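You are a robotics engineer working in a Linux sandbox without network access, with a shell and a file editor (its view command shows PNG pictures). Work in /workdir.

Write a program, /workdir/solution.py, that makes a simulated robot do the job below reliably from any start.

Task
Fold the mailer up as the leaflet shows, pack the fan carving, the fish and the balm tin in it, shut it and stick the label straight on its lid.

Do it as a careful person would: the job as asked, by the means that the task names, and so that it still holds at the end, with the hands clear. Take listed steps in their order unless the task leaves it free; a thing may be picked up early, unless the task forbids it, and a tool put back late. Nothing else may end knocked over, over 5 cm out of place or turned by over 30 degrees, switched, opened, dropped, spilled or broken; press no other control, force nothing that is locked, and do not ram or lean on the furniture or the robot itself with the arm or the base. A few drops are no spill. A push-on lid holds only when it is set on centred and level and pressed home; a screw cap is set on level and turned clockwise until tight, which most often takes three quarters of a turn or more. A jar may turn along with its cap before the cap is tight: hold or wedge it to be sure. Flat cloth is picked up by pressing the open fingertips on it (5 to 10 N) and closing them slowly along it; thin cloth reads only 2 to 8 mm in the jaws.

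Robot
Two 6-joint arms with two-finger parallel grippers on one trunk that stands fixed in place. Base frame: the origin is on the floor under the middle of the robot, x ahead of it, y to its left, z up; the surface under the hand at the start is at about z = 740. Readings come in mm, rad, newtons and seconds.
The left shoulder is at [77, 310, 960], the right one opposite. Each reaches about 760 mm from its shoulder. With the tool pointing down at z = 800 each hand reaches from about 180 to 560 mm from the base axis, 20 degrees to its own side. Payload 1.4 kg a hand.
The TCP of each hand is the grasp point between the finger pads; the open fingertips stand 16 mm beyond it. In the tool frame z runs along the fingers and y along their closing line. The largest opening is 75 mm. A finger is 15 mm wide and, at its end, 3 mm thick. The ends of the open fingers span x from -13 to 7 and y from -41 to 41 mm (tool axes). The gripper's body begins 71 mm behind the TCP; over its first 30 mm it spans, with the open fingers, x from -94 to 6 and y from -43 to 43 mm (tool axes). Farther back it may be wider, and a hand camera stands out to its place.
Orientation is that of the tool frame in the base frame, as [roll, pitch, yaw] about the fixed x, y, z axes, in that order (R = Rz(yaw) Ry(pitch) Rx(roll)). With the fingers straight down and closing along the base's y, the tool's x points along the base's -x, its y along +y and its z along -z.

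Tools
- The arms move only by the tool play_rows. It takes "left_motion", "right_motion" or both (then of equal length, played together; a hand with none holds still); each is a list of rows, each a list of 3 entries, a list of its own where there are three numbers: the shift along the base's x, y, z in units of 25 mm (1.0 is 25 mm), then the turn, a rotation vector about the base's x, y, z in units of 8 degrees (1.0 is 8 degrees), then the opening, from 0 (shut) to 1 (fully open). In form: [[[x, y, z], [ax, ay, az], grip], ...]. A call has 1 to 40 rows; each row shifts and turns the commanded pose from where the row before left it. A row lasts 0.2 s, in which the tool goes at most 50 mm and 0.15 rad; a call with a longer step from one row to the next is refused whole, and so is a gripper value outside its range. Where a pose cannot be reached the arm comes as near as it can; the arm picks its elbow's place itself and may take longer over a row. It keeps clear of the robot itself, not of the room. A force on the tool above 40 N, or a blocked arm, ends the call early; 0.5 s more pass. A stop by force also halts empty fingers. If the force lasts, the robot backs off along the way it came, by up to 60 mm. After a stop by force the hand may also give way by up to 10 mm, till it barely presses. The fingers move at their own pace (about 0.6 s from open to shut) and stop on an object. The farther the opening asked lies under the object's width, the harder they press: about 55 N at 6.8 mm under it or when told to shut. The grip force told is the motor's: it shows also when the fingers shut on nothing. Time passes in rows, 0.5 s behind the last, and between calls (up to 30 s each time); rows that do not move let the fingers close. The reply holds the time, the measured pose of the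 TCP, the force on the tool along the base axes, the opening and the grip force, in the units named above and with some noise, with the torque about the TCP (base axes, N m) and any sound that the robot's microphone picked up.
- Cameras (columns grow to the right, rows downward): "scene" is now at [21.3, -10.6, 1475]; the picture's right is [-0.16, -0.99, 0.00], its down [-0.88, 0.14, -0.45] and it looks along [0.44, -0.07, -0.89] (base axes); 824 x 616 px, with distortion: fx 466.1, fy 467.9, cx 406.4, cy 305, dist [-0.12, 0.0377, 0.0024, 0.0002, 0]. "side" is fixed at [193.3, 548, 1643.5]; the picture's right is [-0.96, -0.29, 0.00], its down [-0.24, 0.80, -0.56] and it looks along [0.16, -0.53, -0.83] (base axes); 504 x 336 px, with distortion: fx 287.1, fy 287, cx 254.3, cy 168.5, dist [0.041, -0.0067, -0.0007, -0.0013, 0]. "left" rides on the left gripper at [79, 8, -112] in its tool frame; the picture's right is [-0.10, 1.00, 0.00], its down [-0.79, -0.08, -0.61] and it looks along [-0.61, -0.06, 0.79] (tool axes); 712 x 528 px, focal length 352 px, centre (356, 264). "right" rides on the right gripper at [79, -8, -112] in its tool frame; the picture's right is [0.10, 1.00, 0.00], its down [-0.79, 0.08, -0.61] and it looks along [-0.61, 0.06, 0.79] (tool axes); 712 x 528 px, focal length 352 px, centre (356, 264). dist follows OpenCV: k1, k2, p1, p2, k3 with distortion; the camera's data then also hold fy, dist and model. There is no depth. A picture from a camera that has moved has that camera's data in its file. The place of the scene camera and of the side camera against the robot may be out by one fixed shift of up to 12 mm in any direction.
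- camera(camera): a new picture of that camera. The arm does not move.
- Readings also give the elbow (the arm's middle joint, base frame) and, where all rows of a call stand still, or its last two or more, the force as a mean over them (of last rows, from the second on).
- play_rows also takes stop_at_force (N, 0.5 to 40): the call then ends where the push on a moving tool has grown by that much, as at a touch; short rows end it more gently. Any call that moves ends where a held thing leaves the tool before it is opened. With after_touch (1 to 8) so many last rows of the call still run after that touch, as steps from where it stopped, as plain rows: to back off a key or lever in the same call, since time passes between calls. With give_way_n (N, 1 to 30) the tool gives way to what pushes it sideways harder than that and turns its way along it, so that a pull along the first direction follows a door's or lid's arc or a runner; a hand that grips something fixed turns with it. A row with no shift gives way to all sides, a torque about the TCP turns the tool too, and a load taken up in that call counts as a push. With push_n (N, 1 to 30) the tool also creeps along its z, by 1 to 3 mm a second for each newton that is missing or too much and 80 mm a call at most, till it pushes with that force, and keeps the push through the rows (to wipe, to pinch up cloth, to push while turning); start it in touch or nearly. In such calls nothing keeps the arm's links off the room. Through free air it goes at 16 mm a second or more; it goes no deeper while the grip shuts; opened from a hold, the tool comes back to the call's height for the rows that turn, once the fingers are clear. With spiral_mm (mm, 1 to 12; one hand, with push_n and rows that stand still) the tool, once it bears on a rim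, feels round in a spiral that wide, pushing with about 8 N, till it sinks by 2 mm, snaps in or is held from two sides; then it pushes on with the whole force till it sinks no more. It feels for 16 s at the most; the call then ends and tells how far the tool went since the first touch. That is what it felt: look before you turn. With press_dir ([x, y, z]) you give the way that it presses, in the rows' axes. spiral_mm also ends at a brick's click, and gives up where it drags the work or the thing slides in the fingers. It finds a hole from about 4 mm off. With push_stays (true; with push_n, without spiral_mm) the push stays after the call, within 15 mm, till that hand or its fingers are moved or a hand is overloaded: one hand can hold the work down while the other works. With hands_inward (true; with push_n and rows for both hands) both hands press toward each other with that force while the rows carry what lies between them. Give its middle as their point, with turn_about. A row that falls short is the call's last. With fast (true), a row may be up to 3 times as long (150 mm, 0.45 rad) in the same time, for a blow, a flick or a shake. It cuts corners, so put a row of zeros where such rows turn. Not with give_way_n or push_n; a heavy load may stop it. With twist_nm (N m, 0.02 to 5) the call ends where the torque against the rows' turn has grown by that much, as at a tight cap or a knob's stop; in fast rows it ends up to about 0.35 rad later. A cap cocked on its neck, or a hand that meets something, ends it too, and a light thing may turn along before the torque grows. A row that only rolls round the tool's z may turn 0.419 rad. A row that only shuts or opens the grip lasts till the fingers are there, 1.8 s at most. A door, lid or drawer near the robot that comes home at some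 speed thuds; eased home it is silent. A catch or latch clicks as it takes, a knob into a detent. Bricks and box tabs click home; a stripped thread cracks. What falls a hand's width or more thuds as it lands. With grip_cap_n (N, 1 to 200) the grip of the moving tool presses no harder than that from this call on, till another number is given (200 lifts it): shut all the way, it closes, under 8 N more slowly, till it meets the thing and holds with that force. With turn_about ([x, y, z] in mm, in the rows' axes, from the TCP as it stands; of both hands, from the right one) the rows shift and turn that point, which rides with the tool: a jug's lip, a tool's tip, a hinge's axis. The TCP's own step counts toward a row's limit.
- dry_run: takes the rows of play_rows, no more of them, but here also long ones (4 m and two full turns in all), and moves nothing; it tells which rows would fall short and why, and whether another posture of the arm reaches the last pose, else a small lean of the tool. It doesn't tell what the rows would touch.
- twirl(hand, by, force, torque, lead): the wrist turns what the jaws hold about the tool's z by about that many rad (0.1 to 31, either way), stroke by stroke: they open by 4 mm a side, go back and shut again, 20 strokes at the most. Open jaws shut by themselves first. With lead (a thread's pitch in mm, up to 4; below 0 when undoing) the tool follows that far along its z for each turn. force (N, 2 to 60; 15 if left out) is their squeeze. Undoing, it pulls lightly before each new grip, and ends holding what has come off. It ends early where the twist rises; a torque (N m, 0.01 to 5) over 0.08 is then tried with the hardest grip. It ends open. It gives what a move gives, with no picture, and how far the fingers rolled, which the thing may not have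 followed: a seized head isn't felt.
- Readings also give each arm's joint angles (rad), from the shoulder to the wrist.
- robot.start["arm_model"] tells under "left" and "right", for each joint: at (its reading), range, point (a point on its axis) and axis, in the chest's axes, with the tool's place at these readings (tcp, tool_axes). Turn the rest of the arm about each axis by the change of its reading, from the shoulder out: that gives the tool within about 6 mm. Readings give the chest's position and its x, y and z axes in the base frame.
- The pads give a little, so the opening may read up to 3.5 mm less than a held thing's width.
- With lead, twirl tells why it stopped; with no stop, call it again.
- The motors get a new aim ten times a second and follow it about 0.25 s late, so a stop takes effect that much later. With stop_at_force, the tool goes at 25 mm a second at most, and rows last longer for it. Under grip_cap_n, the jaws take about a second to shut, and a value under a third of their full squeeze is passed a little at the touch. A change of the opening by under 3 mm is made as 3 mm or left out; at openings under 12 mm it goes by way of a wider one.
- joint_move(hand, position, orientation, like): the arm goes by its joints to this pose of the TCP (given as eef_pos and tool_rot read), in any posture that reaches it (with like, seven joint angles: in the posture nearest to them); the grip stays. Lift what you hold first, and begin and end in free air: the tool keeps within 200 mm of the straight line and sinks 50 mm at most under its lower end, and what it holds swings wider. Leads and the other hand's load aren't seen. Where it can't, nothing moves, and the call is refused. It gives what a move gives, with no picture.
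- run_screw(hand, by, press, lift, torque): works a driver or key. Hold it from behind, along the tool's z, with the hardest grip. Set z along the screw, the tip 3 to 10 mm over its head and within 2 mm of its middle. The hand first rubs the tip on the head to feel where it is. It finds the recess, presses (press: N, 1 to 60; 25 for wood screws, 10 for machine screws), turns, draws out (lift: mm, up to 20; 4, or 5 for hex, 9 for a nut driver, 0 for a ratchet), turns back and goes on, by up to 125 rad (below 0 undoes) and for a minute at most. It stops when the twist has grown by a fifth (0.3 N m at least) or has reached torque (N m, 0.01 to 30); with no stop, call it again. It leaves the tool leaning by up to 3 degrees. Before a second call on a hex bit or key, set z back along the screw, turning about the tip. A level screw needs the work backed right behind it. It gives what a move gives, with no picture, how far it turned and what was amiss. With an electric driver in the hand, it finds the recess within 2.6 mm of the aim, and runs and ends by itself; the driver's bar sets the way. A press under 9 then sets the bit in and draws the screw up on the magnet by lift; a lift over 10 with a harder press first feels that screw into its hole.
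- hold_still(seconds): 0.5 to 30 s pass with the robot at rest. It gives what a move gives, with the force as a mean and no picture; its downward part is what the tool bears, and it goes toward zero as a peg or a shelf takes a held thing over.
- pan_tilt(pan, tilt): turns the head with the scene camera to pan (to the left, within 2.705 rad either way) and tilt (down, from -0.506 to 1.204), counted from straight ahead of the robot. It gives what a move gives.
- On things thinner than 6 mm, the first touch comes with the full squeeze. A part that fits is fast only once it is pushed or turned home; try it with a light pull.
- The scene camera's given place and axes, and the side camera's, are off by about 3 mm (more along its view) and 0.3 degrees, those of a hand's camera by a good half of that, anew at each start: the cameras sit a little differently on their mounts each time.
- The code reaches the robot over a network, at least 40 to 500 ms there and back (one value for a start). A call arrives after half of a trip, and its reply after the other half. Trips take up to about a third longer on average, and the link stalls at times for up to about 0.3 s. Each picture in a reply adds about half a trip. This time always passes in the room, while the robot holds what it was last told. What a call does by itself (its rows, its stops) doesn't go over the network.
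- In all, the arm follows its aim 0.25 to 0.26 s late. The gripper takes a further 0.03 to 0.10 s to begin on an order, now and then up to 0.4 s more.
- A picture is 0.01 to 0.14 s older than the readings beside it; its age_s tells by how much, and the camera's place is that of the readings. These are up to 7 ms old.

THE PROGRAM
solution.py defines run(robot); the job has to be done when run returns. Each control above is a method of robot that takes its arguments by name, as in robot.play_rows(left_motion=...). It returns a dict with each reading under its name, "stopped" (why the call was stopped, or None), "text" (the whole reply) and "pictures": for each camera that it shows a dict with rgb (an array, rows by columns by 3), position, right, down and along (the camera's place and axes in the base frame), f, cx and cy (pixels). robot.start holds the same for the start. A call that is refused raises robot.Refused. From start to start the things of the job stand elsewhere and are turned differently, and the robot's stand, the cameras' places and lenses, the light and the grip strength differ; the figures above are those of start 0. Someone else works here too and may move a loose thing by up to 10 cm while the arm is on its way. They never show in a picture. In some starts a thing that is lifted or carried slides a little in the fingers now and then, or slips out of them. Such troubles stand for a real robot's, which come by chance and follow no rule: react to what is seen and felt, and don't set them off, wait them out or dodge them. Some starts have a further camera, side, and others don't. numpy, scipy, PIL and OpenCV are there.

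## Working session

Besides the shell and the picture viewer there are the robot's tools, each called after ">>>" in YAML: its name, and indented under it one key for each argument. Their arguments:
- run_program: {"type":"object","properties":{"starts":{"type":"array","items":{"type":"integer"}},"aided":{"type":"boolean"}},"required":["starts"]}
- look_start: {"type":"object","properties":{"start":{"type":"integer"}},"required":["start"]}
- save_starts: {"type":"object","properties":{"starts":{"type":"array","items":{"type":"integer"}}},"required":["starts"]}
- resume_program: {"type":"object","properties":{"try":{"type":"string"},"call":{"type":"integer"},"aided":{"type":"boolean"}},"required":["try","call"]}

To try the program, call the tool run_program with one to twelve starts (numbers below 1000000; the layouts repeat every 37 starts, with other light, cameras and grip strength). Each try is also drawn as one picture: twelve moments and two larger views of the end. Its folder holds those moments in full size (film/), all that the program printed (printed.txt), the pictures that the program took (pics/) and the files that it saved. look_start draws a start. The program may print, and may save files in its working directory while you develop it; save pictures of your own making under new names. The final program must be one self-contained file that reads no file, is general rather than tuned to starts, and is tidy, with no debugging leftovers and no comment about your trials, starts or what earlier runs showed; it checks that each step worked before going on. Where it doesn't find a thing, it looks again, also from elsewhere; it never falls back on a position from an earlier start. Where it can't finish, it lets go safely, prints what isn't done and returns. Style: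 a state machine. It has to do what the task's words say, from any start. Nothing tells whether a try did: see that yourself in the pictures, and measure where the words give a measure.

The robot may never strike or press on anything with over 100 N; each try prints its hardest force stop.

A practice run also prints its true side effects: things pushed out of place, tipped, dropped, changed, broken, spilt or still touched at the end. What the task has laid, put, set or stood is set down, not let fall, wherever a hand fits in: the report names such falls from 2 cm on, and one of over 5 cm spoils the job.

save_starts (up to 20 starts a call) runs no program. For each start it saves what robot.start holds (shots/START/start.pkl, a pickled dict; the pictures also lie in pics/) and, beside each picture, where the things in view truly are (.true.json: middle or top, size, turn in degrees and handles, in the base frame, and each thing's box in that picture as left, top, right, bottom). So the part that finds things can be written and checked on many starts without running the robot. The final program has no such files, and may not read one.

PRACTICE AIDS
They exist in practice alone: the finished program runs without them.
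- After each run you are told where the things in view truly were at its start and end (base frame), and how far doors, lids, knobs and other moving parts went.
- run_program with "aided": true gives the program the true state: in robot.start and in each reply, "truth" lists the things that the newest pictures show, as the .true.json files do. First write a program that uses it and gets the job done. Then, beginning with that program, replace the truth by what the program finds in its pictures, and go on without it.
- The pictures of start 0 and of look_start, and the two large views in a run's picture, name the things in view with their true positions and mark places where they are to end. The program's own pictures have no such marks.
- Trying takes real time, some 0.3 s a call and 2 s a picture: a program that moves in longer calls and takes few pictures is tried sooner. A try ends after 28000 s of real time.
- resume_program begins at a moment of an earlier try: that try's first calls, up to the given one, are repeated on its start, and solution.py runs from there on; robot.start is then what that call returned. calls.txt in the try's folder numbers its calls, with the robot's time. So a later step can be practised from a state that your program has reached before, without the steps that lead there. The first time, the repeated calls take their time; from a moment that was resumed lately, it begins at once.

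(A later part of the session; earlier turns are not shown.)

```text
truly, parts that move: mailer front wall turns from 90 (shut) to 0 (open) degrees: 0 at the start, 0 to 90.1 on the way, 89.4 at the end; mailer right front ear turns from 90 (shut) to 0 (open) degrees: -0 at the start, -0 to 172 on the way, 89.6 at the end; mailer right outer wall turns from 90 (shut) to 0 (open) degrees: 0 at the start, 0 to 90.4 on the way, 89.7 at the end; mailer left front ear turns from 90 (shut) to 0 (open) degrees: -0 at the start, -0 to 172 on the way, 89.6 at the end; mailer right wall top turns from 90 (shut) to 0 (open) degrees: 0 at the start, -0.6 to 85.6 on the way, 83.9 at the end; mailer back wall turns from 90 (shut) to 0 (open) degrees: -0 at the start, -0 to 92.2 on the way, 90.7 at the end; mailer left outer wall turns from 90 (shut) to 0 (open) degrees: 0 at the start, 0 to 90.4 on the way, 89.7 at the end; mailer right back ear turns from 90 (shut) to 0 (open) degrees: 0 at the start, 0 to 172 on the way, 89.6 at the end
The mailer is packed, shut and labelled.

start 19: the program ran to its end; ended at 1131 s after 1001 calls; force stops 0; side effects: none; picture: runs/084_start19/film.png
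truly, at the start (base frame, mm): mailer middle [247.0, 30.0, 741.0], turned -69.0 degrees; fan carving middle [523.0, 326.0, 757.0], turned -103.0 degrees; mailer inside top [251.0, 31.0, 743.0], turned -69.0 degrees; fish middle [446.0, 345.0, 757.0], turned -103.0 degrees; balm tin middle [367.0, 363.0, 757.0], turned -103.0 degrees; label middle [411.0, -269.0, 815.0], turned -77.0 degrees; mailer left lid wing middle [388.0, 206.0, 741.0], turned to 0.0 degrees (shut 90.0, open 0.0); mailer back wall middle [339.0, 65.0, 741.0], turned to -0.0 degrees (shut 90.0, open 0.0); mailer left back ear middle [294.0, 179.0, 741.0], turned to 0.0 degrees (shut 90.0, open 0.0); mailer right outer wall middle [295.0, -96.0, 741.0], turned to 0.0 degrees (shut 90.0, open 0.0); mailer front wall middle [155.0, -5.0, 741.0], turned to 0.0 degrees (shut 90.0, open 0.0); mailer right back ear middle [381.0, -50.0, 741.0], turned to 0.0 degrees (shut 90.0, open 0.0); order board middle [445.0, 344.0, 744.0], turned -103.0 degrees; mailer right front ear middle [200.0, -119.0, 741.0], turned to -0.0 degrees (shut 90.0, open 0.0); mailer right wall top middle [309.0, -134.0, 741.0], turned to 0.0 degrees (shut 90.0, open 0.0); mailer left outer wall middle [199.0, 156.0, 741.0], turned to 0.0 degrees (shut 90.0, open 0.0)
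truly, at the end (base frame, mm): mailer middle [369.0, 33.0, 741.0], turned -90.0 degrees; fan carving middle [379.0, 7.0, 751.0], turned -20.0 degrees; mailer inside top [373.0, 33.0, 743.0], turned -90.0 degrees; fish middle [370.0, 52.0, 751.0], turned 1.0 degrees; balm tin middle [371.0, 92.0, 751.0], turned -103.0 degrees; label middle [368.0, 11.0, 814.0], turned -90.0 degrees; yellow duster middle [258.0, 516.0, 758.0], its own corners [[168.0, 554.0, 741.0], [149.0, 509.0, 741.0], [348.0, 515.0, 741.0], [298.0, 585.0, 743.0]], 31% lying open; order board middle [446.0, 344.0, 744.0], turned -103.0 degrees; blue duster middle [484.0, 524.0, 755.0], its own corners [[460.0, 517.0, 746.0], [415.0, 492.0, 741.0], [594.0, 495.0, 741.0], [590.0, 620.0, 741.0]], 35% lying open; label feeder middle [448.0, -260.0, 777.0], turned -77.0 degrees; green t-shirt middle [608.0, -460.0, 784.0], its own corners (two of the hem, then the upper outer ends) [[600.0, -366.0, 743.0], [627.0, -470.0, 742.0], [479.0, -379.0, 752.0], [667.0, -391.0, 741.0]], the middle of its top edge [576.0, -570.0, 744.0], 12% lying open; mailer left wall top middle [369.0, 129.0, 815.0], turned to 81.4 degrees (shut 90.0, open 0.0); mailer left outer wall middle [369.0, 132.0, 778.0], turned to 89.7 degrees (shut 90.0, open 0.0); mailer left inner wall middle [369.0, 125.0, 780.0], turned to 97.9 degrees (shut 90.0, open 0.0); mailer left lid wing middle [371.0, 119.0, 785.0], turned to 92.7 degrees (shut 90.0, open 0.0); mailer left back ear middle [403.0, 128.0, 776.0], turned to 89.6 degrees (shut 90.0, open 0.0)
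truly, parts that move: mailer left lid wing turns from 90 (shut) to 0 (open) degrees: 0 at the start, 0 to 172 on the way, 92.7 at the end; mailer back wall turns from 90 (shut) to 0 (open) degrees: -0 at the start, -0.1 to 92.2 on the way, 90.7 at the end; mailer left back ear turns from 90 (shut) to 0 (open) degrees: 0 at the start, -0.1 to 172 on the way, 89.6 at the end; mailer right outer wall turns from 90 (shut) to 0 (open) degrees: 0 at the start, 0 to 90.4 on the way, 89.6 at the end; mailer front wall turns from 90 (shut) to 0 (open) degrees: 0 at the start, 0 to 90.3 on the way, 89.5 at the end; mailer right back ear turns from 90 (shut) to 0 (open) degrees: 0 at the start, 0 to 172 on the way, 89.6 at the end; mailer right front ear turns from 90 (shut) to 0 (open) degrees: -0 at the start, -0 to 172 on the way, 89.6 at the end; mailer right wall top turns from 90 (shut) to 0 (open) degrees: 0 at the start, -0.6 to 91.5 on the way, 89.6 at the end
Setback in shut_lid: the lid does not stay shut
The mailer is packed, shut and labelled.

start 58: the program ran to its end; ended at 1054 s after 935 calls; force stops 1, the hardest at 40 N; side effects: none; picture: runs/084_start58/film.png
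truly, at the start (base frame, mm): mailer middle [262.0, -21.0, 741.0], turned -114.0 degrees; fan carving middle [500.0, 315.0, 757.0], turned -90.0 degrees; mailer inside top [266.0, -23.0, 743.0], turned -114.0 degrees; fish middle [420.0, 316.0, 757.0], turned -90.0 degrees; balm tin middle [340.0, 315.0, 757.0], turned -90.0 degrees; label middle [410.0, -343.0, 815.0], turned -93.0 degrees; mailer back wall middle [352.0, -61.0, 741.0], turned to -0.0 degrees (shut 90.0, open 0.0); mailer right back ear middle [300.0, -173.0, 741.0], turned to 0.0 degrees (shut 90.0, open 0.0); mailer lid middle [440.0, -101.0, 741.0], turned to -0.0 degrees (shut 90.0, open 0.0); mailer right outer wall middle [207.0, -145.0, 741.0], turned to 0.0 degrees (shut 90.0, open 0.0); mailer right lid wing middle [393.0, -205.0, 741.0], turned to 0.0 degrees (shut 90.0, open 0.0); yellow duster middle [258.0, 466.0, 758.0], its own corners [[168.0, 504.0, 741.0], [149.0, 459.0, 741.0], [348.0, 465.0, 741.0], [298.0, 535.0, 743.0]], 31% lying open; mailer left back ear middle [400.0, 51.0, 741.0], turned to 0.0 degrees (shut 90.0, open 0.0); mailer right wall top middle [191.0, -181.0, 741.0], turned to 0.0 degrees (shut 90.0, open 0.0); mailer front wall middle [173.0, 19.0, 741.0], turned to 0.0 degrees (shut 90.0, open 0.0); mailer left outer wall middle [317.0, 102.0, 741.0], turned to 0.0 degrees (shut 90.0, open 0.0)
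truly, at the end (base frame, mm): mailer middle [353.0, 16.0, 741.0], turned -89.0 degrees; fan carving middle [358.0, -30.0, 751.0], turned -19.0 degrees; mailer inside top [357.0, 17.0, 743.0], turned -89.0 degrees; fish middle [354.0, 26.0, 751.0], turned -1.0 degrees; balm tin middle [354.0, 69.0, 751.0], turned -89.0 degrees; label middle [348.0, -4.0, 814.0], turned -88.0 degrees; yellow duster middle [258.0, 466.0, 758.0], its own corners [[168.0, 504.0, 741.0], [149.0, 459.0, 741.0], [348.0, 465.0, 741.0], [298.0, 535.0, 743.0]], 31% lying open; label feeder middle [449.0, -345.0, 777.0], turned -92.0 degrees; blue duster middle [484.0, 474.0, 755.0], its own corners [[460.0, 467.0, 746.0], [415.0, 442.0, 741.0], [594.0, 445.0, 741.0], [590.0, 570.0, 741.0]], 35% lying open; order board middle [421.0, 315.0, 744.0], turned -90.0 degrees; green t-shirt middle [608.0, -510.0, 784.0], its own corners (two of the hem, then the upper outer ends) [[600.0, -416.0, 743.0], [627.0, -520.0, 742.0], [479.0, -429.0, 752.0], [667.0, -441.0, 741.0]], the middle of its top edge [576.0, -620.0, 744.0], 12% lying open; mailer left wall top middle [351.0, 112.0, 815.0], turned to 83.7 degrees (shut 90.0, open 0.0); mailer left outer wall middle [351.0, 115.0, 778.0], turned to 89.7 degrees (shut 90.0, open 0.0); mailer left front ear middle [316.0, 111.0, 777.0], turned to 89.6 degrees (shut 90.0, open 0.0); mailer left inner wall middle [351.0, 108.0, 779.0], turned to 95.7 degrees (shut 90.0, open 0.0); mailer left back ear middle [384.0, 112.0, 776.0], turned to 89.6 degrees (shut 90.0, open 0.0)
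truly, parts that move: mailer back wall turns from 90 (shut) to 0 (open) degrees: -0 at the start, -0 to 92.2 on the way, 90.7 at the end; mailer right back ear turns from 90 (shut) to 0 (open) degrees: 0 at the start, 0 to 171.2 on the way, 89.6 at the end; mailer lid turns from 90 (shut) to 0 (open) degrees: -0 at the start, -1.2 to 91.5 on the way, 91.5 at the end; mailer right outer wall turns from 90 (shut) to 0 (open) degrees: 0 at the start, 0 to 90.4 on the way, 89.6 at the end; mailer right lid wing turns from 90 (shut) to 0 (open) degrees: 0 at the start, 0 to 172 on the way, 126.8 at the end; mailer left back ear turns from 90 (shut) to 0 (open) degrees: 0 at the start, 0 to 172 on the way, 89.6 at the end; mailer right wall top turns from 90 (shut) to 0 (open) degrees: 0 at the start, 0 to 90.1 on the way, 88.1 at the end; mailer front wall turns from 90 (shut) to 0 (open) degrees: 0 at the start, 0 to 89.7 on the way, 89.4 at the end
Setback in stick_label: stopped in row 2 (right hand): the force on the tool passed its limit at 40 N (the readings are from after the stop); the commanded pose is now the measured one
The mailer is packed, shut and labelled.

start 40: the program ran to its end; ended at 540 s after 471 calls; force stops 1, the hardest at 40 N; side effects: none; picture: runs/084_start40/film.png
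truly, at the start (base frame, mm): mailer middle [340.0, -166.0, 741.0], turned -89.0 degrees; fan carving middle [553.0, 155.0, 757.0], turned -93.0 degrees; mailer inside top [344.0, -166.0, 743.0], turned -89.0 degrees; fish middle [473.0, 160.0, 757.0], turned -93.0 degrees; balm tin middle [393.0, 164.0, 757.0], turned -93.0 degrees; label middle [462.0, -485.0, 815.0], turned -90.0 degrees; mailer right outer wall middle [342.0, -301.0, 741.0], turned to 0.0 degrees (shut 90.0, open 0.0); yellow duster middle [308.0, 316.0, 758.0], its own corners [[218.0, 354.0, 741.0], [199.0, 309.0, 741.0], [398.0, 315.0, 741.0], [348.0, 385.0, 743.0]], 31% lying open; mailer right wall top middle [343.0, -341.0, 741.0], turned to 0.0 degrees (shut 90.0, open 0.0); mailer right back ear middle [439.0, -288.0, 741.0], turned to 0.0 degrees (shut 90.0, open 0.0); mailer right inner wall middle [343.0, -381.0, 741.0], turned to 0.0 degrees (shut 90.0, open 0.0); mailer right front ear middle [245.0, -291.0, 741.0], turned to -0.0 degrees (shut 90.0, open 0.0); mailer back wall middle [438.0, -165.0, 741.0], turned to -0.0 degrees (shut 90.0, open 0.0); mailer front wall middle [242.0, -168.0, 741.0], turned to 0.0 degrees (shut 90.0, open 0.0); mailer right lid wing middle [536.0, -278.0, 741.0], turned to 0.0 degrees (shut 90.0, open 0.0); mailer lid middle [534.0, -163.0, 741.0], turned to -0.0 degrees (shut 90.0, open 0.0)
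truly, at the end (base frame, mm): mailer middle [376.0, -145.0, 741.0], turned -82.0 degrees; fan carving middle [553.0, 155.0, 757.0], turned -93.0 degrees; mailer inside top [380.0, -145.0, 743.0], turned -82.0 degrees; fish middle [473.0, 160.0, 757.0], turned -93.0 degrees; balm tin middle [393.0, 164.0, 757.0], turned -93.0 degrees; label middle [462.0, -485.0, 815.0], turned -90.0 degrees; mailer right inner wall middle [404.0, -351.0, 761.0], turned to 33.8 degrees (shut 90.0, open 0.0); yellow duster middle [308.0, 316.0, 758.0], its own corners [[218.0, 354.0, 741.0], [199.0, 309.0, 741.0], [398.0, 315.0, 741.0], [348.0, 385.0, 743.0]], 31% lying open; mailer right front ear middle [327.0, -249.0, 786.0], turned to 86.6 degrees (shut 90.0, open 0.0); mailer right wall top middle [399.0, -318.0, 742.0], turned to -0.3 degrees (shut 90.0, open 0.0); label feeder middle [500.0, -485.0, 777.0], turned -90.0 degrees; mailer right outer wall middle [394.0, -279.0, 742.0], turned to 0.0 degrees (shut 90.0, open 0.0); mailer right back ear middle [459.0, -229.0, 785.0], turned to 91.5 degrees (shut 90.0, open 0.0); blue duster middle [534.0, 324.0, 755.0], its own corners [[510.0, 317.0, 746.0], [465.0, 292.0, 741.0], [644.0, 295.0, 741.0], [640.0, 420.0, 741.0]], 35% lying open; mailer front wall middle [293.0, -156.0, 770.0], turned to 51.0 degrees (shut 90.0, open 0.0); mailer right lid wing middle [554.0, -237.0, 827.0], turned to 0.0 degrees (shut 90.0, open 0.0)
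truly, parts that move: mailer right outer wall turns from 90 (shut) to 0 (open) degrees: 0 at the start, 0 to 1.4 on the way, 0 at the end; mailer right wall top turns from 90 (shut) to 0 (open) degrees: 0 at the start, -0.3 to 14.5 on the way, -0.3 at the end; mailer right back ear turns from 90 (shut) to 0 (open) degrees: 0 at the start, 0 to 171 on the way, 91.5 at the end; mailer right inner wall turns from 90 (shut) to 0 (open) degrees: 0 at the start, 0 to 75.1 on the way, 33.8 at the end; mailer right front ear turns from 90 (shut) to 0 (open) degrees: -0 at the start, -0 to 172 on the way, 86.6 at the end; mailer back wall turns from 90 (shut) to 0 (open) degrees: -0 at the start, -0 to 92.2 on the way, 39.8 at the end; mailer front wall turns from 90 (shut) to 0 (open) degrees: 0 at the start, 0 to 90.2 on the way, 51 at the end; mailer right lid wing turns from 90 (shut) to 0 (open) degrees: 0 at the start, 0 to 0 on the way, 0 at the end
Setback in lock_left_side: stopped in row 8 (right hand): the force on the tool passed its limit at 40 N (the readings are from after the stop); the commanded pose is now the measured one
Setback in recover: the mailer is not in sight
Setback in recover: the mailer is not in sight
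Setback in recover: the mailer is not in sight

start 1: the program ran to its end; ended at 962 s after 900 calls; force stops 0; side effects: parcel label is still touched; picture: runs/084_start1/film.png
truly, at the start (base frame, mm): mailer middle [426.0, -71.0, 741.0], turned -103.0 degrees; fan carving middle [613.0, 255.0, 757.0], turned -94.0 degrees; mailer inside top [429.0, -72.0, 743.0], turned -103.0 degrees; fish middle [533.0, 262.0, 757.0], turned -94.0 degrees; balm tin middle [453.0, 266.0, 757.0], turned -94.0 degrees; label middle [514.0, -388.0, 815.0], turned -91.0 degrees; mailer right front ear middle [304.0, -170.0, 741.0], turned to -0.0 degrees (shut 90.0, open 0.0); mailer front wall middle [330.0, -50.0, 741.0], turned to 0.0 degrees (shut 90.0, open 0.0); mailer right outer wall middle [396.0, -203.0, 741.0], turned to 0.0 degrees (shut 90.0, open 0.0); mailer right wall top middle [387.0, -242.0, 741.0], turned to 0.0 degrees (shut 90.0, open 0.0); yellow duster middle [358.0, 416.0, 758.0], its own corners [[268.0, 454.0, 741.0], [249.0, 409.0, 741.0], [448.0, 415.0, 741.0], [398.0, 485.0, 743.0]], 31% lying open; mailer right inner wall middle [379.0, -280.0, 741.0], turned to 0.0 degrees (shut 90.0, open 0.0); mailer left front ear middle [358.0, 69.0, 741.0], turned to -0.0 degrees (shut 90.0, open 0.0); mailer right back ear middle [493.0, -212.0, 741.0], turned to 0.0 degrees (shut 90.0, open 0.0); mailer back wall middle [521.0, -93.0, 741.0], turned to -0.0 degrees (shut 90.0, open 0.0); mailer left outer wall middle [455.0, 60.0, 741.0], turned to 0.0 degrees (shut 90.0, open 0.0)
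truly, at the end (base frame, mm): mailer middle [339.0, -5.0, 741.0], turned -91.0 degrees; fan carving middle [356.0, -47.0, 751.0], turned -21.0 degrees; mailer inside top [343.0, -5.0, 743.0], turned -91.0 degrees; fish middle [338.0, 3.0, 751.0], turned -2.0 degrees; balm tin middle [341.0, 44.0, 751.0], turned -98.0 degrees; label middle [296.0, -445.0, 918.0], turned 164.0 degrees; yellow duster middle [358.0, 416.0, 758.0], its own corners [[268.0, 454.0, 741.0], [249.0, 409.0, 741.0], [448.0, 415.0, 741.0], [398.0, 485.0, 743.0]], 31% lying open; label feeder middle [552.0, -388.0, 777.0], turned -91.0 degrees; blue duster middle [584.0, 424.0, 755.0], its own corners [[560.0, 417.0, 746.0], [515.0, 392.0, 741.0], [694.0, 395.0, 741.0], [690.0, 520.0, 741.0]], 35% lying open; order board middle [533.0, 261.0, 744.0], turned -94.0 degrees; mailer left wall top middle [341.0, 90.0, 815.0], turned to 79.2 degrees (shut 90.0, open 0.0); mailer left front ear middle [307.0, 91.0, 777.0], turned to 89.6 degrees (shut 90.0, open 0.0); mailer left outer wall middle [341.0, 93.0, 778.0], turned to 89.7 degrees (shut 90.0, open 0.0); mailer left inner wall middle [341.0, 86.0, 780.0], turned to 100.2 degrees (shut 90.0, open 0.0); mailer left back ear middle [375.0, 89.0, 776.0], turned to 89.6 degrees (shut 90.0, open 0.0); mailer left lid wing middle [342.0, 78.0, 785.0], turned to 97.3 degrees (shut 90.0, open 0.0)
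truly, parts that move: mailer right front ear turns from 90 (shut) to 0 (open) degrees: -0 at the start, -0 to 172 on the way, 89.6 at the end; mailer front wall turns from 90 (shut) to 0 (open) degrees: 0 at the start, 0 to 89.6 on the way, 89.3 at the end; mailer right outer wall turns from 90 (shut) to 0 (open) degrees: 0 at the start, 0 to 90.4 on the way, 89.6 at the end; mailer right wall top turns from 90 (shut) to 0 (open) degrees: 0 at the start, -0.4 to 91.2 on the way, 89.8 at the end; mailer right inner wall turns from 90 (shut) to 0 (open) degrees: 0 at the start, 0 to 141 on the way, 89.6 at the end; mailer left front ear turns from 90 (shut) to 0 (open) degrees: -0 at the start, -0 to 172 on the way, 89.6 at the end; mailer right back ear turns from 90 (shut) to 0 (open) degrees: 0 at the start, 0 to 172 on the way, 89.6 at the end; mailer back wall turns from 90 (shut) to 0 (open) degrees: -0 at the start, -0 to 92.2 on the way, 91 at the end
Setback in pack: the fish is not between the fingers
Setback in stick_label: the mailer is not in sight
Setback in stick_label: the label is not in sight
Setback in stick_label: the label is not in sight

start 18: the program ran to its end; ended at 1004 s after 839 calls; force stops 0; side effects: none; picture: runs/084_start18/film.png
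truly, at the start (base frame, mm): mailer middle [376.0, -73.0, 741.0], turned -101.0 degrees; fan carving middle [620.0, 252.0, 757.0], turned -93.0 degrees; mailer inside top [380.0, -74.0, 743.0], turned -101.0 degrees; fish middle [540.0, 257.0, 757.0], turned -93.0 degrees; balm tin middle [460.0, 260.0, 757.0], turned -93.0 degrees; label middle [512.0, -385.0, 815.0], turned -90.0 degrees; yellow duster middle [358.0, 416.0, 758.0], its own corners [[268.0, 454.0, 741.0], [249.0, 409.0, 741.0], [448.0, 415.0, 741.0], [398.0, 485.0, 743.0]], 31% lying open; mailer right inner wall middle [333.0, -283.0, 741.0], turned to 0.0 degrees (shut 90.0, open 0.0); mailer right wall top middle [341.0, -244.0, 741.0], turned to 0.0 degrees (shut 90.0, open 0.0); mailer right outer wall middle [349.0, -205.0, 741.0], turned to 0.0 degrees (shut 90.0, open 0.0); label feeder middle [550.0, -385.0, 777.0], turned -90.0 degrees; mailer right front ear middle [257.0, -174.0, 741.0], turned to -0.0 degrees (shut 90.0, open 0.0); blue duster middle [584.0, 424.0, 755.0], its own corners [[560.0, 417.0, 746.0], [515.0, 392.0, 741.0], [694.0, 395.0, 741.0], [690.0, 520.0, 741.0]], 35% lying open; mailer right back ear middle [446.0, -212.0, 741.0], turned to 0.0 degrees (shut 90.0, open 0.0); order board middle [540.0, 256.0, 744.0], turned -93.0 degrees; mailer left inner wall middle [419.0, 137.0, 741.0], turned to 0.0 degrees (shut 90.0, open 0.0)
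truly, at the end (base frame, mm): mailer middle [366.0, -12.0, 741.0], turned -92.0 degrees; fan carving middle [361.0, -54.0, 751.0], turned -23.0 degrees; mailer inside top [370.0, -12.0, 743.0], turned -92.0 degrees; fish middle [368.0, -3.0, 751.0], turned -4.0 degrees; balm tin middle [370.0, 38.0, 751.0], turned -97.0 degrees; label middle [371.0, -33.0, 815.0], turned -93.0 degrees; yellow duster middle [358.0, 416.0, 758.0], its own corners [[268.0, 454.0, 741.0], [249.0, 409.0, 741.0], [448.0, 415.0, 741.0], [398.0, 485.0, 743.0]], 31% lying open; label feeder middle [550.0, -385.0, 777.0], turned -90.0 degrees; blue duster middle [584.0, 424.0, 755.0], its own corners [[560.0, 417.0, 746.0], [515.0, 392.0, 741.0], [694.0, 395.0, 741.0], [690.0, 520.0, 741.0]], 35% lying open; mailer right wall top middle [363.0, -107.0, 815.0], turned to 86.8 degrees (shut 90.0, open 0.0); order board middle [540.0, 256.0, 744.0], turned -93.0 degrees; mailer right outer wall middle [363.0, -111.0, 778.0], turned to 89.6 degrees (shut 90.0, open 0.0); mailer right front ear middle [329.0, -106.0, 777.0], turned to 89.6 degrees (shut 90.0, open 0.0); mailer right inner wall middle [363.0, -104.0, 779.0], turned to 92.7 degrees (shut 90.0, open 0.0); mailer right back ear middle [396.0, -108.0, 776.0], turned to 89.6 degrees (shut 90.0, open 0.0); mailer right lid wing middle [365.0, -93.0, 786.0], turned to 103.0 degrees (shut 90.0, open 0.0)
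truly, parts that move: mailer right inner wall turns from 90 (shut) to 0 (open) degrees: 0 at the start, 0 to 140.6 on the way, 92.7 at the end; mailer right wall top turns from 90 (shut) to 0 (open) degrees: 0 at the start, -0.6 to 88.3 on the way, 86.8 at the end; mailer right outer wall turns from 90 (shut) to 0 (open) degrees: 0 at the start, 0 to 90.4 on the way, 89.6 at the end; mailer right front ear turns from 90 (shut) to 0 (open) degrees: -0 at the start, -0 to 172 on the way, 89.6 at the end; mailer right back ear turns from 90 (shut) to 0 (open) degrees: 0 at the start, 0 to 172 on the way, 89.6 at the end; mailer left inner wall turns from 90 (shut) to 0 (open) degrees: 0 at the start, -0.1 to 138.1 on the way, 98.4 at the end; mailer right lid wing turns from 90 (shut) to 0 (open) degrees: 0 at the start, 0 to 172 on the way, 103 at the end; mailer left outer wall turns from 90 (shut) to 0 (open) degrees: 0 at the start, -0.1 to 90.4 on the way, 89.7 at the end
The mailer is packed, shut and labelled.

start 29: the program ran to its end; ended at 961 s after 884 calls; force stops 1, the hardest at 43 N; side effects: none; picture: runs/084_start29/film.png
truly, at the start (base frame, mm): mailer middle [324.0, -167.0, 741.0], turned -91.0 degrees; fan carving middle [550.0, 165.0, 757.0], turned -90.0 degrees; mailer inside top [328.0, -167.0, 743.0], turned -91.0 degrees; fish middle [470.0, 166.0, 757.0], turned -90.0 degrees; balm tin middle [390.0, 165.0, 757.0], turned -90.0 degrees; label middle [462.0, -485.0, 815.0], turned -90.0 degrees; mailer right outer wall middle [321.0, -302.0, 741.0], turned to 0.0 degrees (shut 90.0, open 0.0); mailer right back ear middle [418.0, -292.0, 741.0], turned to 0.0 degrees (shut 90.0, open 0.0); mailer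 right wall top middle [320.0, -342.0, 741.0], turned to 0.0 degrees (shut 90.0, open 0.0); mailer right inner wall middle [319.0, -381.0, 741.0], turned to 0.0 degrees (shut 90.0, open 0.0); mailer right front ear middle [224.0, -287.0, 741.0], turned to -0.0 degrees (shut 90.0, open 0.0); mailer back wall middle [422.0, -169.0, 741.0], turned to -0.0 degrees (shut 90.0, open 0.0); yellow duster middle [308.0, 316.0, 758.0], its own corners [[218.0, 354.0, 741.0], [199.0, 309.0, 741.0], [398.0, 315.0, 741.0], [348.0, 385.0, 743.0]], 31% lying open; mailer front wall middle [226.0, -164.0, 741.0], turned to 0.0 degrees (shut 90.0, open 0.0); mailer right lid wing middle [516.0, -286.0, 741.0], turned to 0.0 degrees (shut 90.0, open 0.0); mailer lid middle [518.0, -172.0, 741.0], turned to -0.0 degrees (shut 90.0, open 0.0)
truly, at the end (base frame, mm): mailer middle [363.0, -47.0, 741.0], turned -90.0 degrees; fan carving middle [371.0, -90.0, 751.0], turned -23.0 degrees; mailer inside top [367.0, -47.0, 743.0], turned -90.0 degrees; fish middle [370.0, -39.0, 751.0], turned 3.0 degrees; balm tin middle [365.0, 1.0, 751.0], turned -93.0 degrees; label middle [365.0, -68.0, 815.0], turned -90.0 degrees; yellow duster middle [308.0, 316.0, 758.0], its own corners [[218.0, 354.0, 741.0], [199.0, 309.0, 741.0], [398.0, 315.0, 741.0], [348.0, 385.0, 743.0]], 31% lying open; label feeder middle [500.0, -485.0, 777.0], turned -90.0 degrees; blue duster middle [534.0, 324.0, 755.0], its own corners [[510.0, 317.0, 746.0], [465.0, 292.0, 741.0], [644.0, 295.0, 741.0], [640.0, 420.0, 741.0]], 35% lying open; mailer right wall top middle [362.0, -142.0, 815.0], turned to 81.3 degrees (shut 90.0, open 0.0); mailer right front ear middle [328.0, -142.0, 777.0], turned to 89.6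 degrees (shut 90.0, open 0.0); mailer right outer wall middle [362.0, -146.0, 778.0], turned to 89.7 degrees (shut 90.0, open 0.0); mailer right inner wall middle [362.0, -139.0, 780.0], turned to 98.1 degrees (shut 90.0, open 0.0); mailer right back ear middle [395.0, -143.0, 776.0], turned to 89.6 degrees (shut 90.0, open 0.0); mailer right lid wing middle [364.0, -128.0, 786.0], turned to 103.1 degrees (shut 90.0, open 0.0); order board middle [470.0, 165.0, 744.0], turned -90.0 degrees
truly, parts that move: mailer right outer wall turns from 90 (shut) to 0 (open) degrees: 0 at the start, 0 to 90.4 on the way, 89.7 at the end; mailer right back ear turns from 90 (shut) to 0 (open) degrees: 0 at the start, 0 to 172 on the way, 89.6 at the end; mailer right wall top turns from 90 (shut) to 0 (open) degrees: 0 at the start, -1.7 to 83.2 on the way, 81.3 at the end; mailer right inner wall turns from 90 (shut) to 0 (open) degrees: 0 at the start, 0 to 140.8 on the way, 98.1 at the end; mailer right front ear turns from 90 (shut) to 0 (open) degrees: -0 at the start, -0 to 172 on the way, 89.6 at the end; mailer back wall turns from 90 (shut) to 0 (open) degrees: -0 at the start, -0 to 92.2 on the way, 90.7 at the end; mailer front wall turns from 90 (shut) to 0 (open) degrees: 0 at the start, 0 to 90.6 on the way, 89.4 at the end; mailer right lid wing turns from 90 (shut) to 0 (open) degrees: 0 at the start, 0 to 172 on the way, 103.1 at the end
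Setback in lock_right_side: stopped in row 3 (right hand): the force on the tool passed its limit at 43 N (the readings are from after the stop); the commanded pose is now the measured one
The mailer is packed, shut and labelled.

start 27: the program ran to its end; ended at 1094 s after 946 calls; force stops 0; side effects: parcel label is still touched; picture: runs/084_start27/film.png
truly, at the start (base frame, mm): mailer middle [354.0, 30.0, 741.0], turned -94.0 degrees; fan carving middle [541.0, 354.0, 757.0], turned -94.0 degrees; mailer inside top [358.0, 29.0, 743.0], turned -94.0 degrees; fish middle [461.0, 360.0, 757.0], turned -94.0 degrees; balm tin middle [381.0, 364.0, 757.0], turned -94.0 degrees; label middle [464.0, -274.0, 815.0], turned -87.0 degrees; mailer front wall middle [256.0, 36.0, 741.0], turned to 0.0 degrees (shut 90.0, open 0.0); mailer right front ear middle [249.0, -87.0, 741.0], turned to -0.0 degrees (shut 90.0, open 0.0); mailer right outer wall middle [345.0, -105.0, 741.0], turned to 0.0 degrees (shut 90.0, open 0.0); mailer left inner wall middle [367.0, 243.0, 741.0], turned to 0.0 degrees (shut 90.0, open 0.0); mailer left wall top middle [365.0, 204.0, 741.0], turned to 0.0 degrees (shut 90.0, open 0.0); mailer left outer wall middle [362.0, 164.0, 741.0], turned to 0.0 degrees (shut 90.0, open 0.0); mailer left front ear middle [265.0, 158.0, 741.0], turned to -0.0 degrees (shut 90.0, open 0.0); mailer right wall top middle [343.0, -145.0, 741.0], turned to 0.0 degrees (shut 90.0, open 0.0); mailer back wall middle [452.0, 23.0, 741.0], turned to -0.0 degrees (shut 90.0, open 0.0); mailer right inner wall middle [340.0, -184.0, 741.0], turned to 0.0 degrees (shut 90.0, open 0.0)
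truly, at the end (base frame, mm): mailer middle [323.0, 35.0, 741.0], turned -93.0 degrees; fan carving middle [331.0, -7.0, 751.0], turned -27.0 degrees; mailer inside top [327.0, 35.0, 743.0], turned -93.0 degrees; fish middle [330.0, 43.0, 751.0], turned -2.0 degrees; balm tin middle [328.0, 84.0, 751.0], turned -98.0 degrees; label middle [523.0, -269.0, 842.0], turned -68.0 degrees; label feeder middle [502.0, -272.0, 777.0], turned -87.0 degrees; yellow duster middle [308.0, 516.0, 758.0], its own corners [[218.0, 554.0, 741.0], [199.0, 509.0, 741.0], [398.0, 515.0, 741.0], [348.0, 585.0, 743.0]], 31% lying open; green t-shirt middle [658.0, -460.0, 784.0], its own corners (two of the hem, then the upper outer ends) [[650.0, -366.0, 743.0], [677.0, -470.0, 742.0], [529.0, -379.0, 752.0], [717.0, -391.0, 741.0]], the middle of its top edge [626.0, -570.0, 744.0], 12% lying open; order board middle [461.0, 359.0, 744.0], turned -94.0 degrees; mailer right back ear middle [351.0, -61.0, 776.0], turned to 89.6 degrees (shut 90.0, open 0.0); mailer right wall top middle [318.0, -60.0, 815.0], turned to 81.0 degrees (shut 90.0, open 0.0); mailer right outer wall middle [318.0, -63.0, 778.0], turned to 89.7 degrees (shut 90.0, open 0.0); mailer leaflet middle [785.0, -54.0, 873.0], turned -87.0 degrees; mailer right inner wall middle [319.0, -56.0, 780.0], turned to 98.4 degrees (shut 90.0, open 0.0); blue duster middle [534.0, 524.0, 755.0], its own corners [[510.0, 517.0, 746.0], [465.0, 492.0, 741.0], [644.0, 495.0, 741.0], [640.0, 620.0, 741.0]], 35% lying open
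truly, parts that move: mailer front wall turns from 90 (shut) to 0 (open) degrees: 0 at the start, 0 to 91 on the way, 89.3 at the end; mailer right front ear turns from 90 (shut) to 0 (open) degrees: -0 at the start, -0 to 172 on the way, 89.6 at the end; mailer right outer wall turns from 90 (shut) to 0 (open) degrees: 0 at the start, -0.1 to 90.4 on the way, 89.7 at the end; mailer left inner wall turns from 90 (shut) to 0 (open) degrees: 0 at the start, 0 to 138 on the way, 104.8 at the end; mailer left wall top turns from 90 (shut) to 0 (open) degrees: 0 at the start, -0.4 to 80.6 on the way, 74.5 at the end; mailer left outer wall turns from 90 (shut) to 0 (open) degrees: 0 at the start, -0.1 to 90.4 on the way, 89.8 at the end; mailer left front ear turns from 90 (shut) to 0 (open) degrees: -0 at the start, -0 to 168 on the way, 89.6 at the end; mailer right wall top turns from 90 (shut) to 0 (open) degrees: 0 at the start, 0 to 82.6 on the way, 81 at the end
Setback in stick_label: the mailer is not in sight
Setback in stick_label: the label is not in sight
Setback in stick_label: the label is not where it was
Setback in stick_label: the label is not where it was

start 36: the program ran to its end; ended at 892 s after 872 calls; force stops 0; side effects: none; picture: runs/084_start36/film.png
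truly, at the start (base frame, mm): mailer middle [410.0, -69.0, 741.0], turned -90.0 degrees; fan carving middle [613.0, 253.0, 757.0], turned -94.0 degrees; mailer inside top [414.0, -69.0, 743.0], turned -90.0 degrees; fish middle [533.0, 259.0, 757.0], turned -94.0 degrees; balm tin middle [453.0, 263.0, 757.0], turned -94.0 degrees; label middle [510.0, -395.0, 815.0], turned -90.0 degrees; mailer front wall middle [313.0, -69.0, 741.0], turned to 0.0 degrees (shut 90.0, open 0.0); mailer right front ear middle [313.0, -191.0, 741.0], turned to -0.0 degrees (shut 90.0, open 0.0); yellow duster middle [358.0, 416.0, 758.0], its own corners [[268.0, 454.0, 741.0], [249.0, 409.0, 741.0], [448.0, 415.0, 741.0], [398.0, 485.0, 743.0]], 31% lying open; mailer right outer wall middle [410.0, -204.0, 741.0], turned to 0.0 degrees (shut 90.0, open 0.0); mailer left front ear middle [314.0, 54.0, 741.0], turned to -0.0 degrees (shut 90.0, open 0.0); mailer right wall top middle [410.0, -244.0, 741.0], turned to 0.0 degrees (shut 90.0, open 0.0); mailer left outer wall middle [411.0, 66.0, 741.0], turned to 0.0 degrees (shut 90.0, open 0.0); mailer back wall middle [509.0, -70.0, 741.0], turned to -0.0 degrees (shut 90.0, open 0.0); mailer right inner wall middle [409.0, -283.0, 741.0], turned to 0.0 degrees (shut 90.0, open 0.0); mailer right back ear middle [507.0, -192.0, 741.0], turned to 0.0 degrees (shut 90.0, open 0.0)
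truly, at the end (base frame, mm): mailer middle [356.0, -7.0, 741.0], turned -92.0 degrees; fan carving middle [348.0, -51.0, 751.0], turned -21.0 degrees; mailer inside top [360.0, -7.0, 743.0], turned -92.0 degrees; fish middle [352.0, 2.0, 751.0], turned -6.0 degrees; balm tin middle [360.0, 43.0, 751.0], turned -92.0 degrees; label middle [347.0, -27.0, 814.0], turned -93.0 degrees; yellow duster middle [358.0, 416.0, 758.0], its own corners [[268.0, 454.0, 741.0], [249.0, 409.0, 741.0], [448.0, 415.0, 741.0], [398.0, 485.0, 743.0]], 31% lying open; label feeder middle [548.0, -395.0, 777.0], turned -90.0 degrees; blue duster middle [584.0, 424.0, 755.0], its own corners [[560.0, 417.0, 746.0], [515.0, 392.0, 741.0], [694.0, 395.0, 741.0], [690.0, 520.0, 741.0]], 35% lying open; order board middle [546.0, 257.0, 744.0], turned -94.0 degrees; mailer right wall top middle [353.0, -102.0, 815.0], turned to 86.9 degrees (shut 90.0, open 0.0); mailer left wall top middle [359.0, 88.0, 815.0], turned to 83.0 degrees (shut 90.0, open 0.0); mailer right outer wall middle [353.0, -106.0, 778.0], turned to 89.6 degrees (shut 90.0, open 0.0); mailer right front ear middle [319.0, -101.0, 777.0], turned to 89.6 degrees (shut 90.0, open 0.0); mailer left front ear middle [325.0, 89.0, 777.0], turned to 89.6 degrees (shut 90.0, open 0.0); mailer left outer wall middle [359.0, 91.0, 778.0], turned to 89.7 degrees (shut 90.0, open 0.0)
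truly, parts that move: mailer front wall turns from 90 (shut) to 0 (open) degrees: 0 at the start, 0 to 90.1 on the way, 89.4 at the end; mailer right front ear turns from 90 (shut) to 0 (open) degrees: -0 at the start, -0 to 172 on the way, 89.6 at the end; mailer right outer wall turns from 90 (shut) to 0 (open) degrees: 0 at the start, 0 to 90.4 on the way, 89.6 at the end; mailer left front ear turns from 90 (shut) to 0 (open) degrees: -0 at the start, -0 to 172 on the way, 89.6 at the end; mailer right wall top turns from 90 (shut) to 0 (open) degrees: 0 at the start, -0.4 to 88.7 on the way, 86.9 at the end; mailer left outer wall turns from 90 (shut) to 0 (open) degrees: 0 at the start, 0 to 90.4 on the way, 89.7 at the end; mailer back wall turns from 90 (shut) to 0 (open) degrees: -0 at the start, -0 to 92.2 on the way, 90.7 at the end; mailer right inner wall turns from 90 (shut) to 0 (open) degrees: 0 at the start, 0 to 140.7 on the way, 92.5 at the end
Setback in pack: the balm tin is not between the fingers
The mailer is packed, shut and labelled.

start 5: the program ran to its end; ended at 1164 s after 845 calls; force stops 1, the hardest at 43 N; side effects: none; picture: runs/084_start5/film.png
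truly, at the start (base frame, mm): mailer middle [320.0, -18.0, 741.0], turned -88.0 degrees; fan carving middle [500.0, 315.0, 757.0], turned -90.0 degrees; mailer inside top [324.0, -18.0, 743.0], turned -88.0 degrees; fish middle [420.0, 316.0, 757.0], turned -90.0 degrees; balm tin middle [340.0, 315.0, 757.0], turned -90.0 degrees; label middle [413.0, -333.0, 815.0], turned -88.0 degrees; mailer left inner wall middle [312.0, 196.0, 741.0], turned to 0.0 degrees (shut 90.0, open 0.0); mailer front wall middle [222.0, -21.0, 741.0], turned to 0.0 degrees (shut 90.0, open 0.0); mailer left wall top middle [314.0, 157.0, 741.0], turned to 0.0 degrees (shut 90.0, open 0.0); mailer left outer wall middle [315.0, 117.0, 741.0], turned to 0.0 degrees (shut 90.0, open 0.0); mailer right front ear middle [227.0, -144.0, 741.0], turned to -0.0 degrees (shut 90.0, open 0.0); order board middle [420.0, 315.0, 744.0], turned -90.0 degrees; mailer right outer wall middle [324.0, -153.0, 741.0], turned to 0.0 degrees (shut 90.0, open 0.0); mailer left back ear middle [412.0, 108.0, 741.0], turned to 0.0 degrees (shut 90.0, open 0.0); mailer back wall middle [418.0, -15.0, 741.0], turned to -0.0 degrees (shut 90.0, open 0.0); mailer left front ear middle [219.0, 101.0, 741.0], turned to -0.0 degrees (shut 90.0, open 0.0)
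truly, at the end (base frame, mm): mailer middle [352.0, 7.0, 741.0], turned -88.0 degrees; fan carving middle [359.0, -39.0, 751.0], turned -19.0 degrees; mailer inside top [356.0, 7.0, 743.0], turned -88.0 degrees; fish middle [357.0, 17.0, 751.0], turned 2.0 degrees; balm tin middle [352.0, 57.0, 751.0], turned -90.0 degrees; label middle [422.0, -337.0, 816.0], turned -92.0 degrees; mailer lid middle [352.0, 7.0, 812.0], turned to 91.3 degrees (shut 90.0, open 0.0); mailer right wall top middle [354.0, -89.0, 815.0], turned to 88.2 degrees (shut 90.0, open 0.0); mailer front wall middle [290.0, 5.0, 778.0], turned to 89.3 degrees (shut 90.0, open 0.0); mailer tuck flap middle [293.0, 5.0, 777.0], turned to 88.3 degrees (shut 90.0, open 0.0); mailer right lid wing middle [355.0, -74.0, 785.0], turned to 102.7 degrees (shut 90.0, open 0.0); mailer right front ear middle [320.0, -89.0, 777.0], turned to 89.6 degrees (shut 90.0, open 0.0); mailer right inner wall middle [354.0, -85.0, 779.0], turned to 91.3 degrees (shut 90.0, open 0.0); mailer left wall top middle [349.0, 102.0, 815.0], turned to 81.8 degrees (shut 90.0, open 0.0); mailer right outer wall middle [355.0, -92.0, 778.0], turned to 89.6 degrees (shut 90.0, open 0.0); mailer left lid wing middle [351.0, 89.0, 785.0], turned to 99.1 degrees (shut 90.0, open 0.0)
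truly, parts that move: mailer left inner wall turns from 90 (shut) to 0 (open) degrees: 0 at the start, 0 to 139.5 on the way, 97.6 at the end; mailer front wall turns from 90 (shut) to 0 (open) degrees: 0 at the start, 0 to 91.1 on the way, 89.3 at the end; mailer left wall top turns from 90 (shut) to 0 (open) degrees: 0 at the start, 0 to 86.3 on the way, 81.8 at the end; mailer left outer wall turns from 90 (shut) to 0 (open) degrees: 0 at the start, 0 to 90.4 on the way, 89.7 at the end; mailer right front ear turns from 90 (shut) to 0 (open) degrees: -0 at the start, -0 to 172 on the way, 89.6 at the end; mailer right outer wall turns from 90 (shut) to 0 (open) degrees: 0 at the start, 0 to 90.4 on the way, 89.6 at the end; mailer left back ear turns from 90 (shut) to 0 (open) degrees: 0 at the start, 0 to 172 on the way, 89.6 at the end; mailer back wall turns from 90 (shut) to 0 (open) degrees: -0 at the start, -0 to 92.2 on the way, 90.9 at the end
Setback in raise_front: the back ear has slipped from the fingers
Setback in stick_label: stopped in row 3 (right hand): the force on the tool passed its limit at 43 N (the readings are from after the stop); the commanded pose is now the measured one
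Setback in stick_label: the label is not in the fingers
Setback in stick_label: the label is not in the fingers
```

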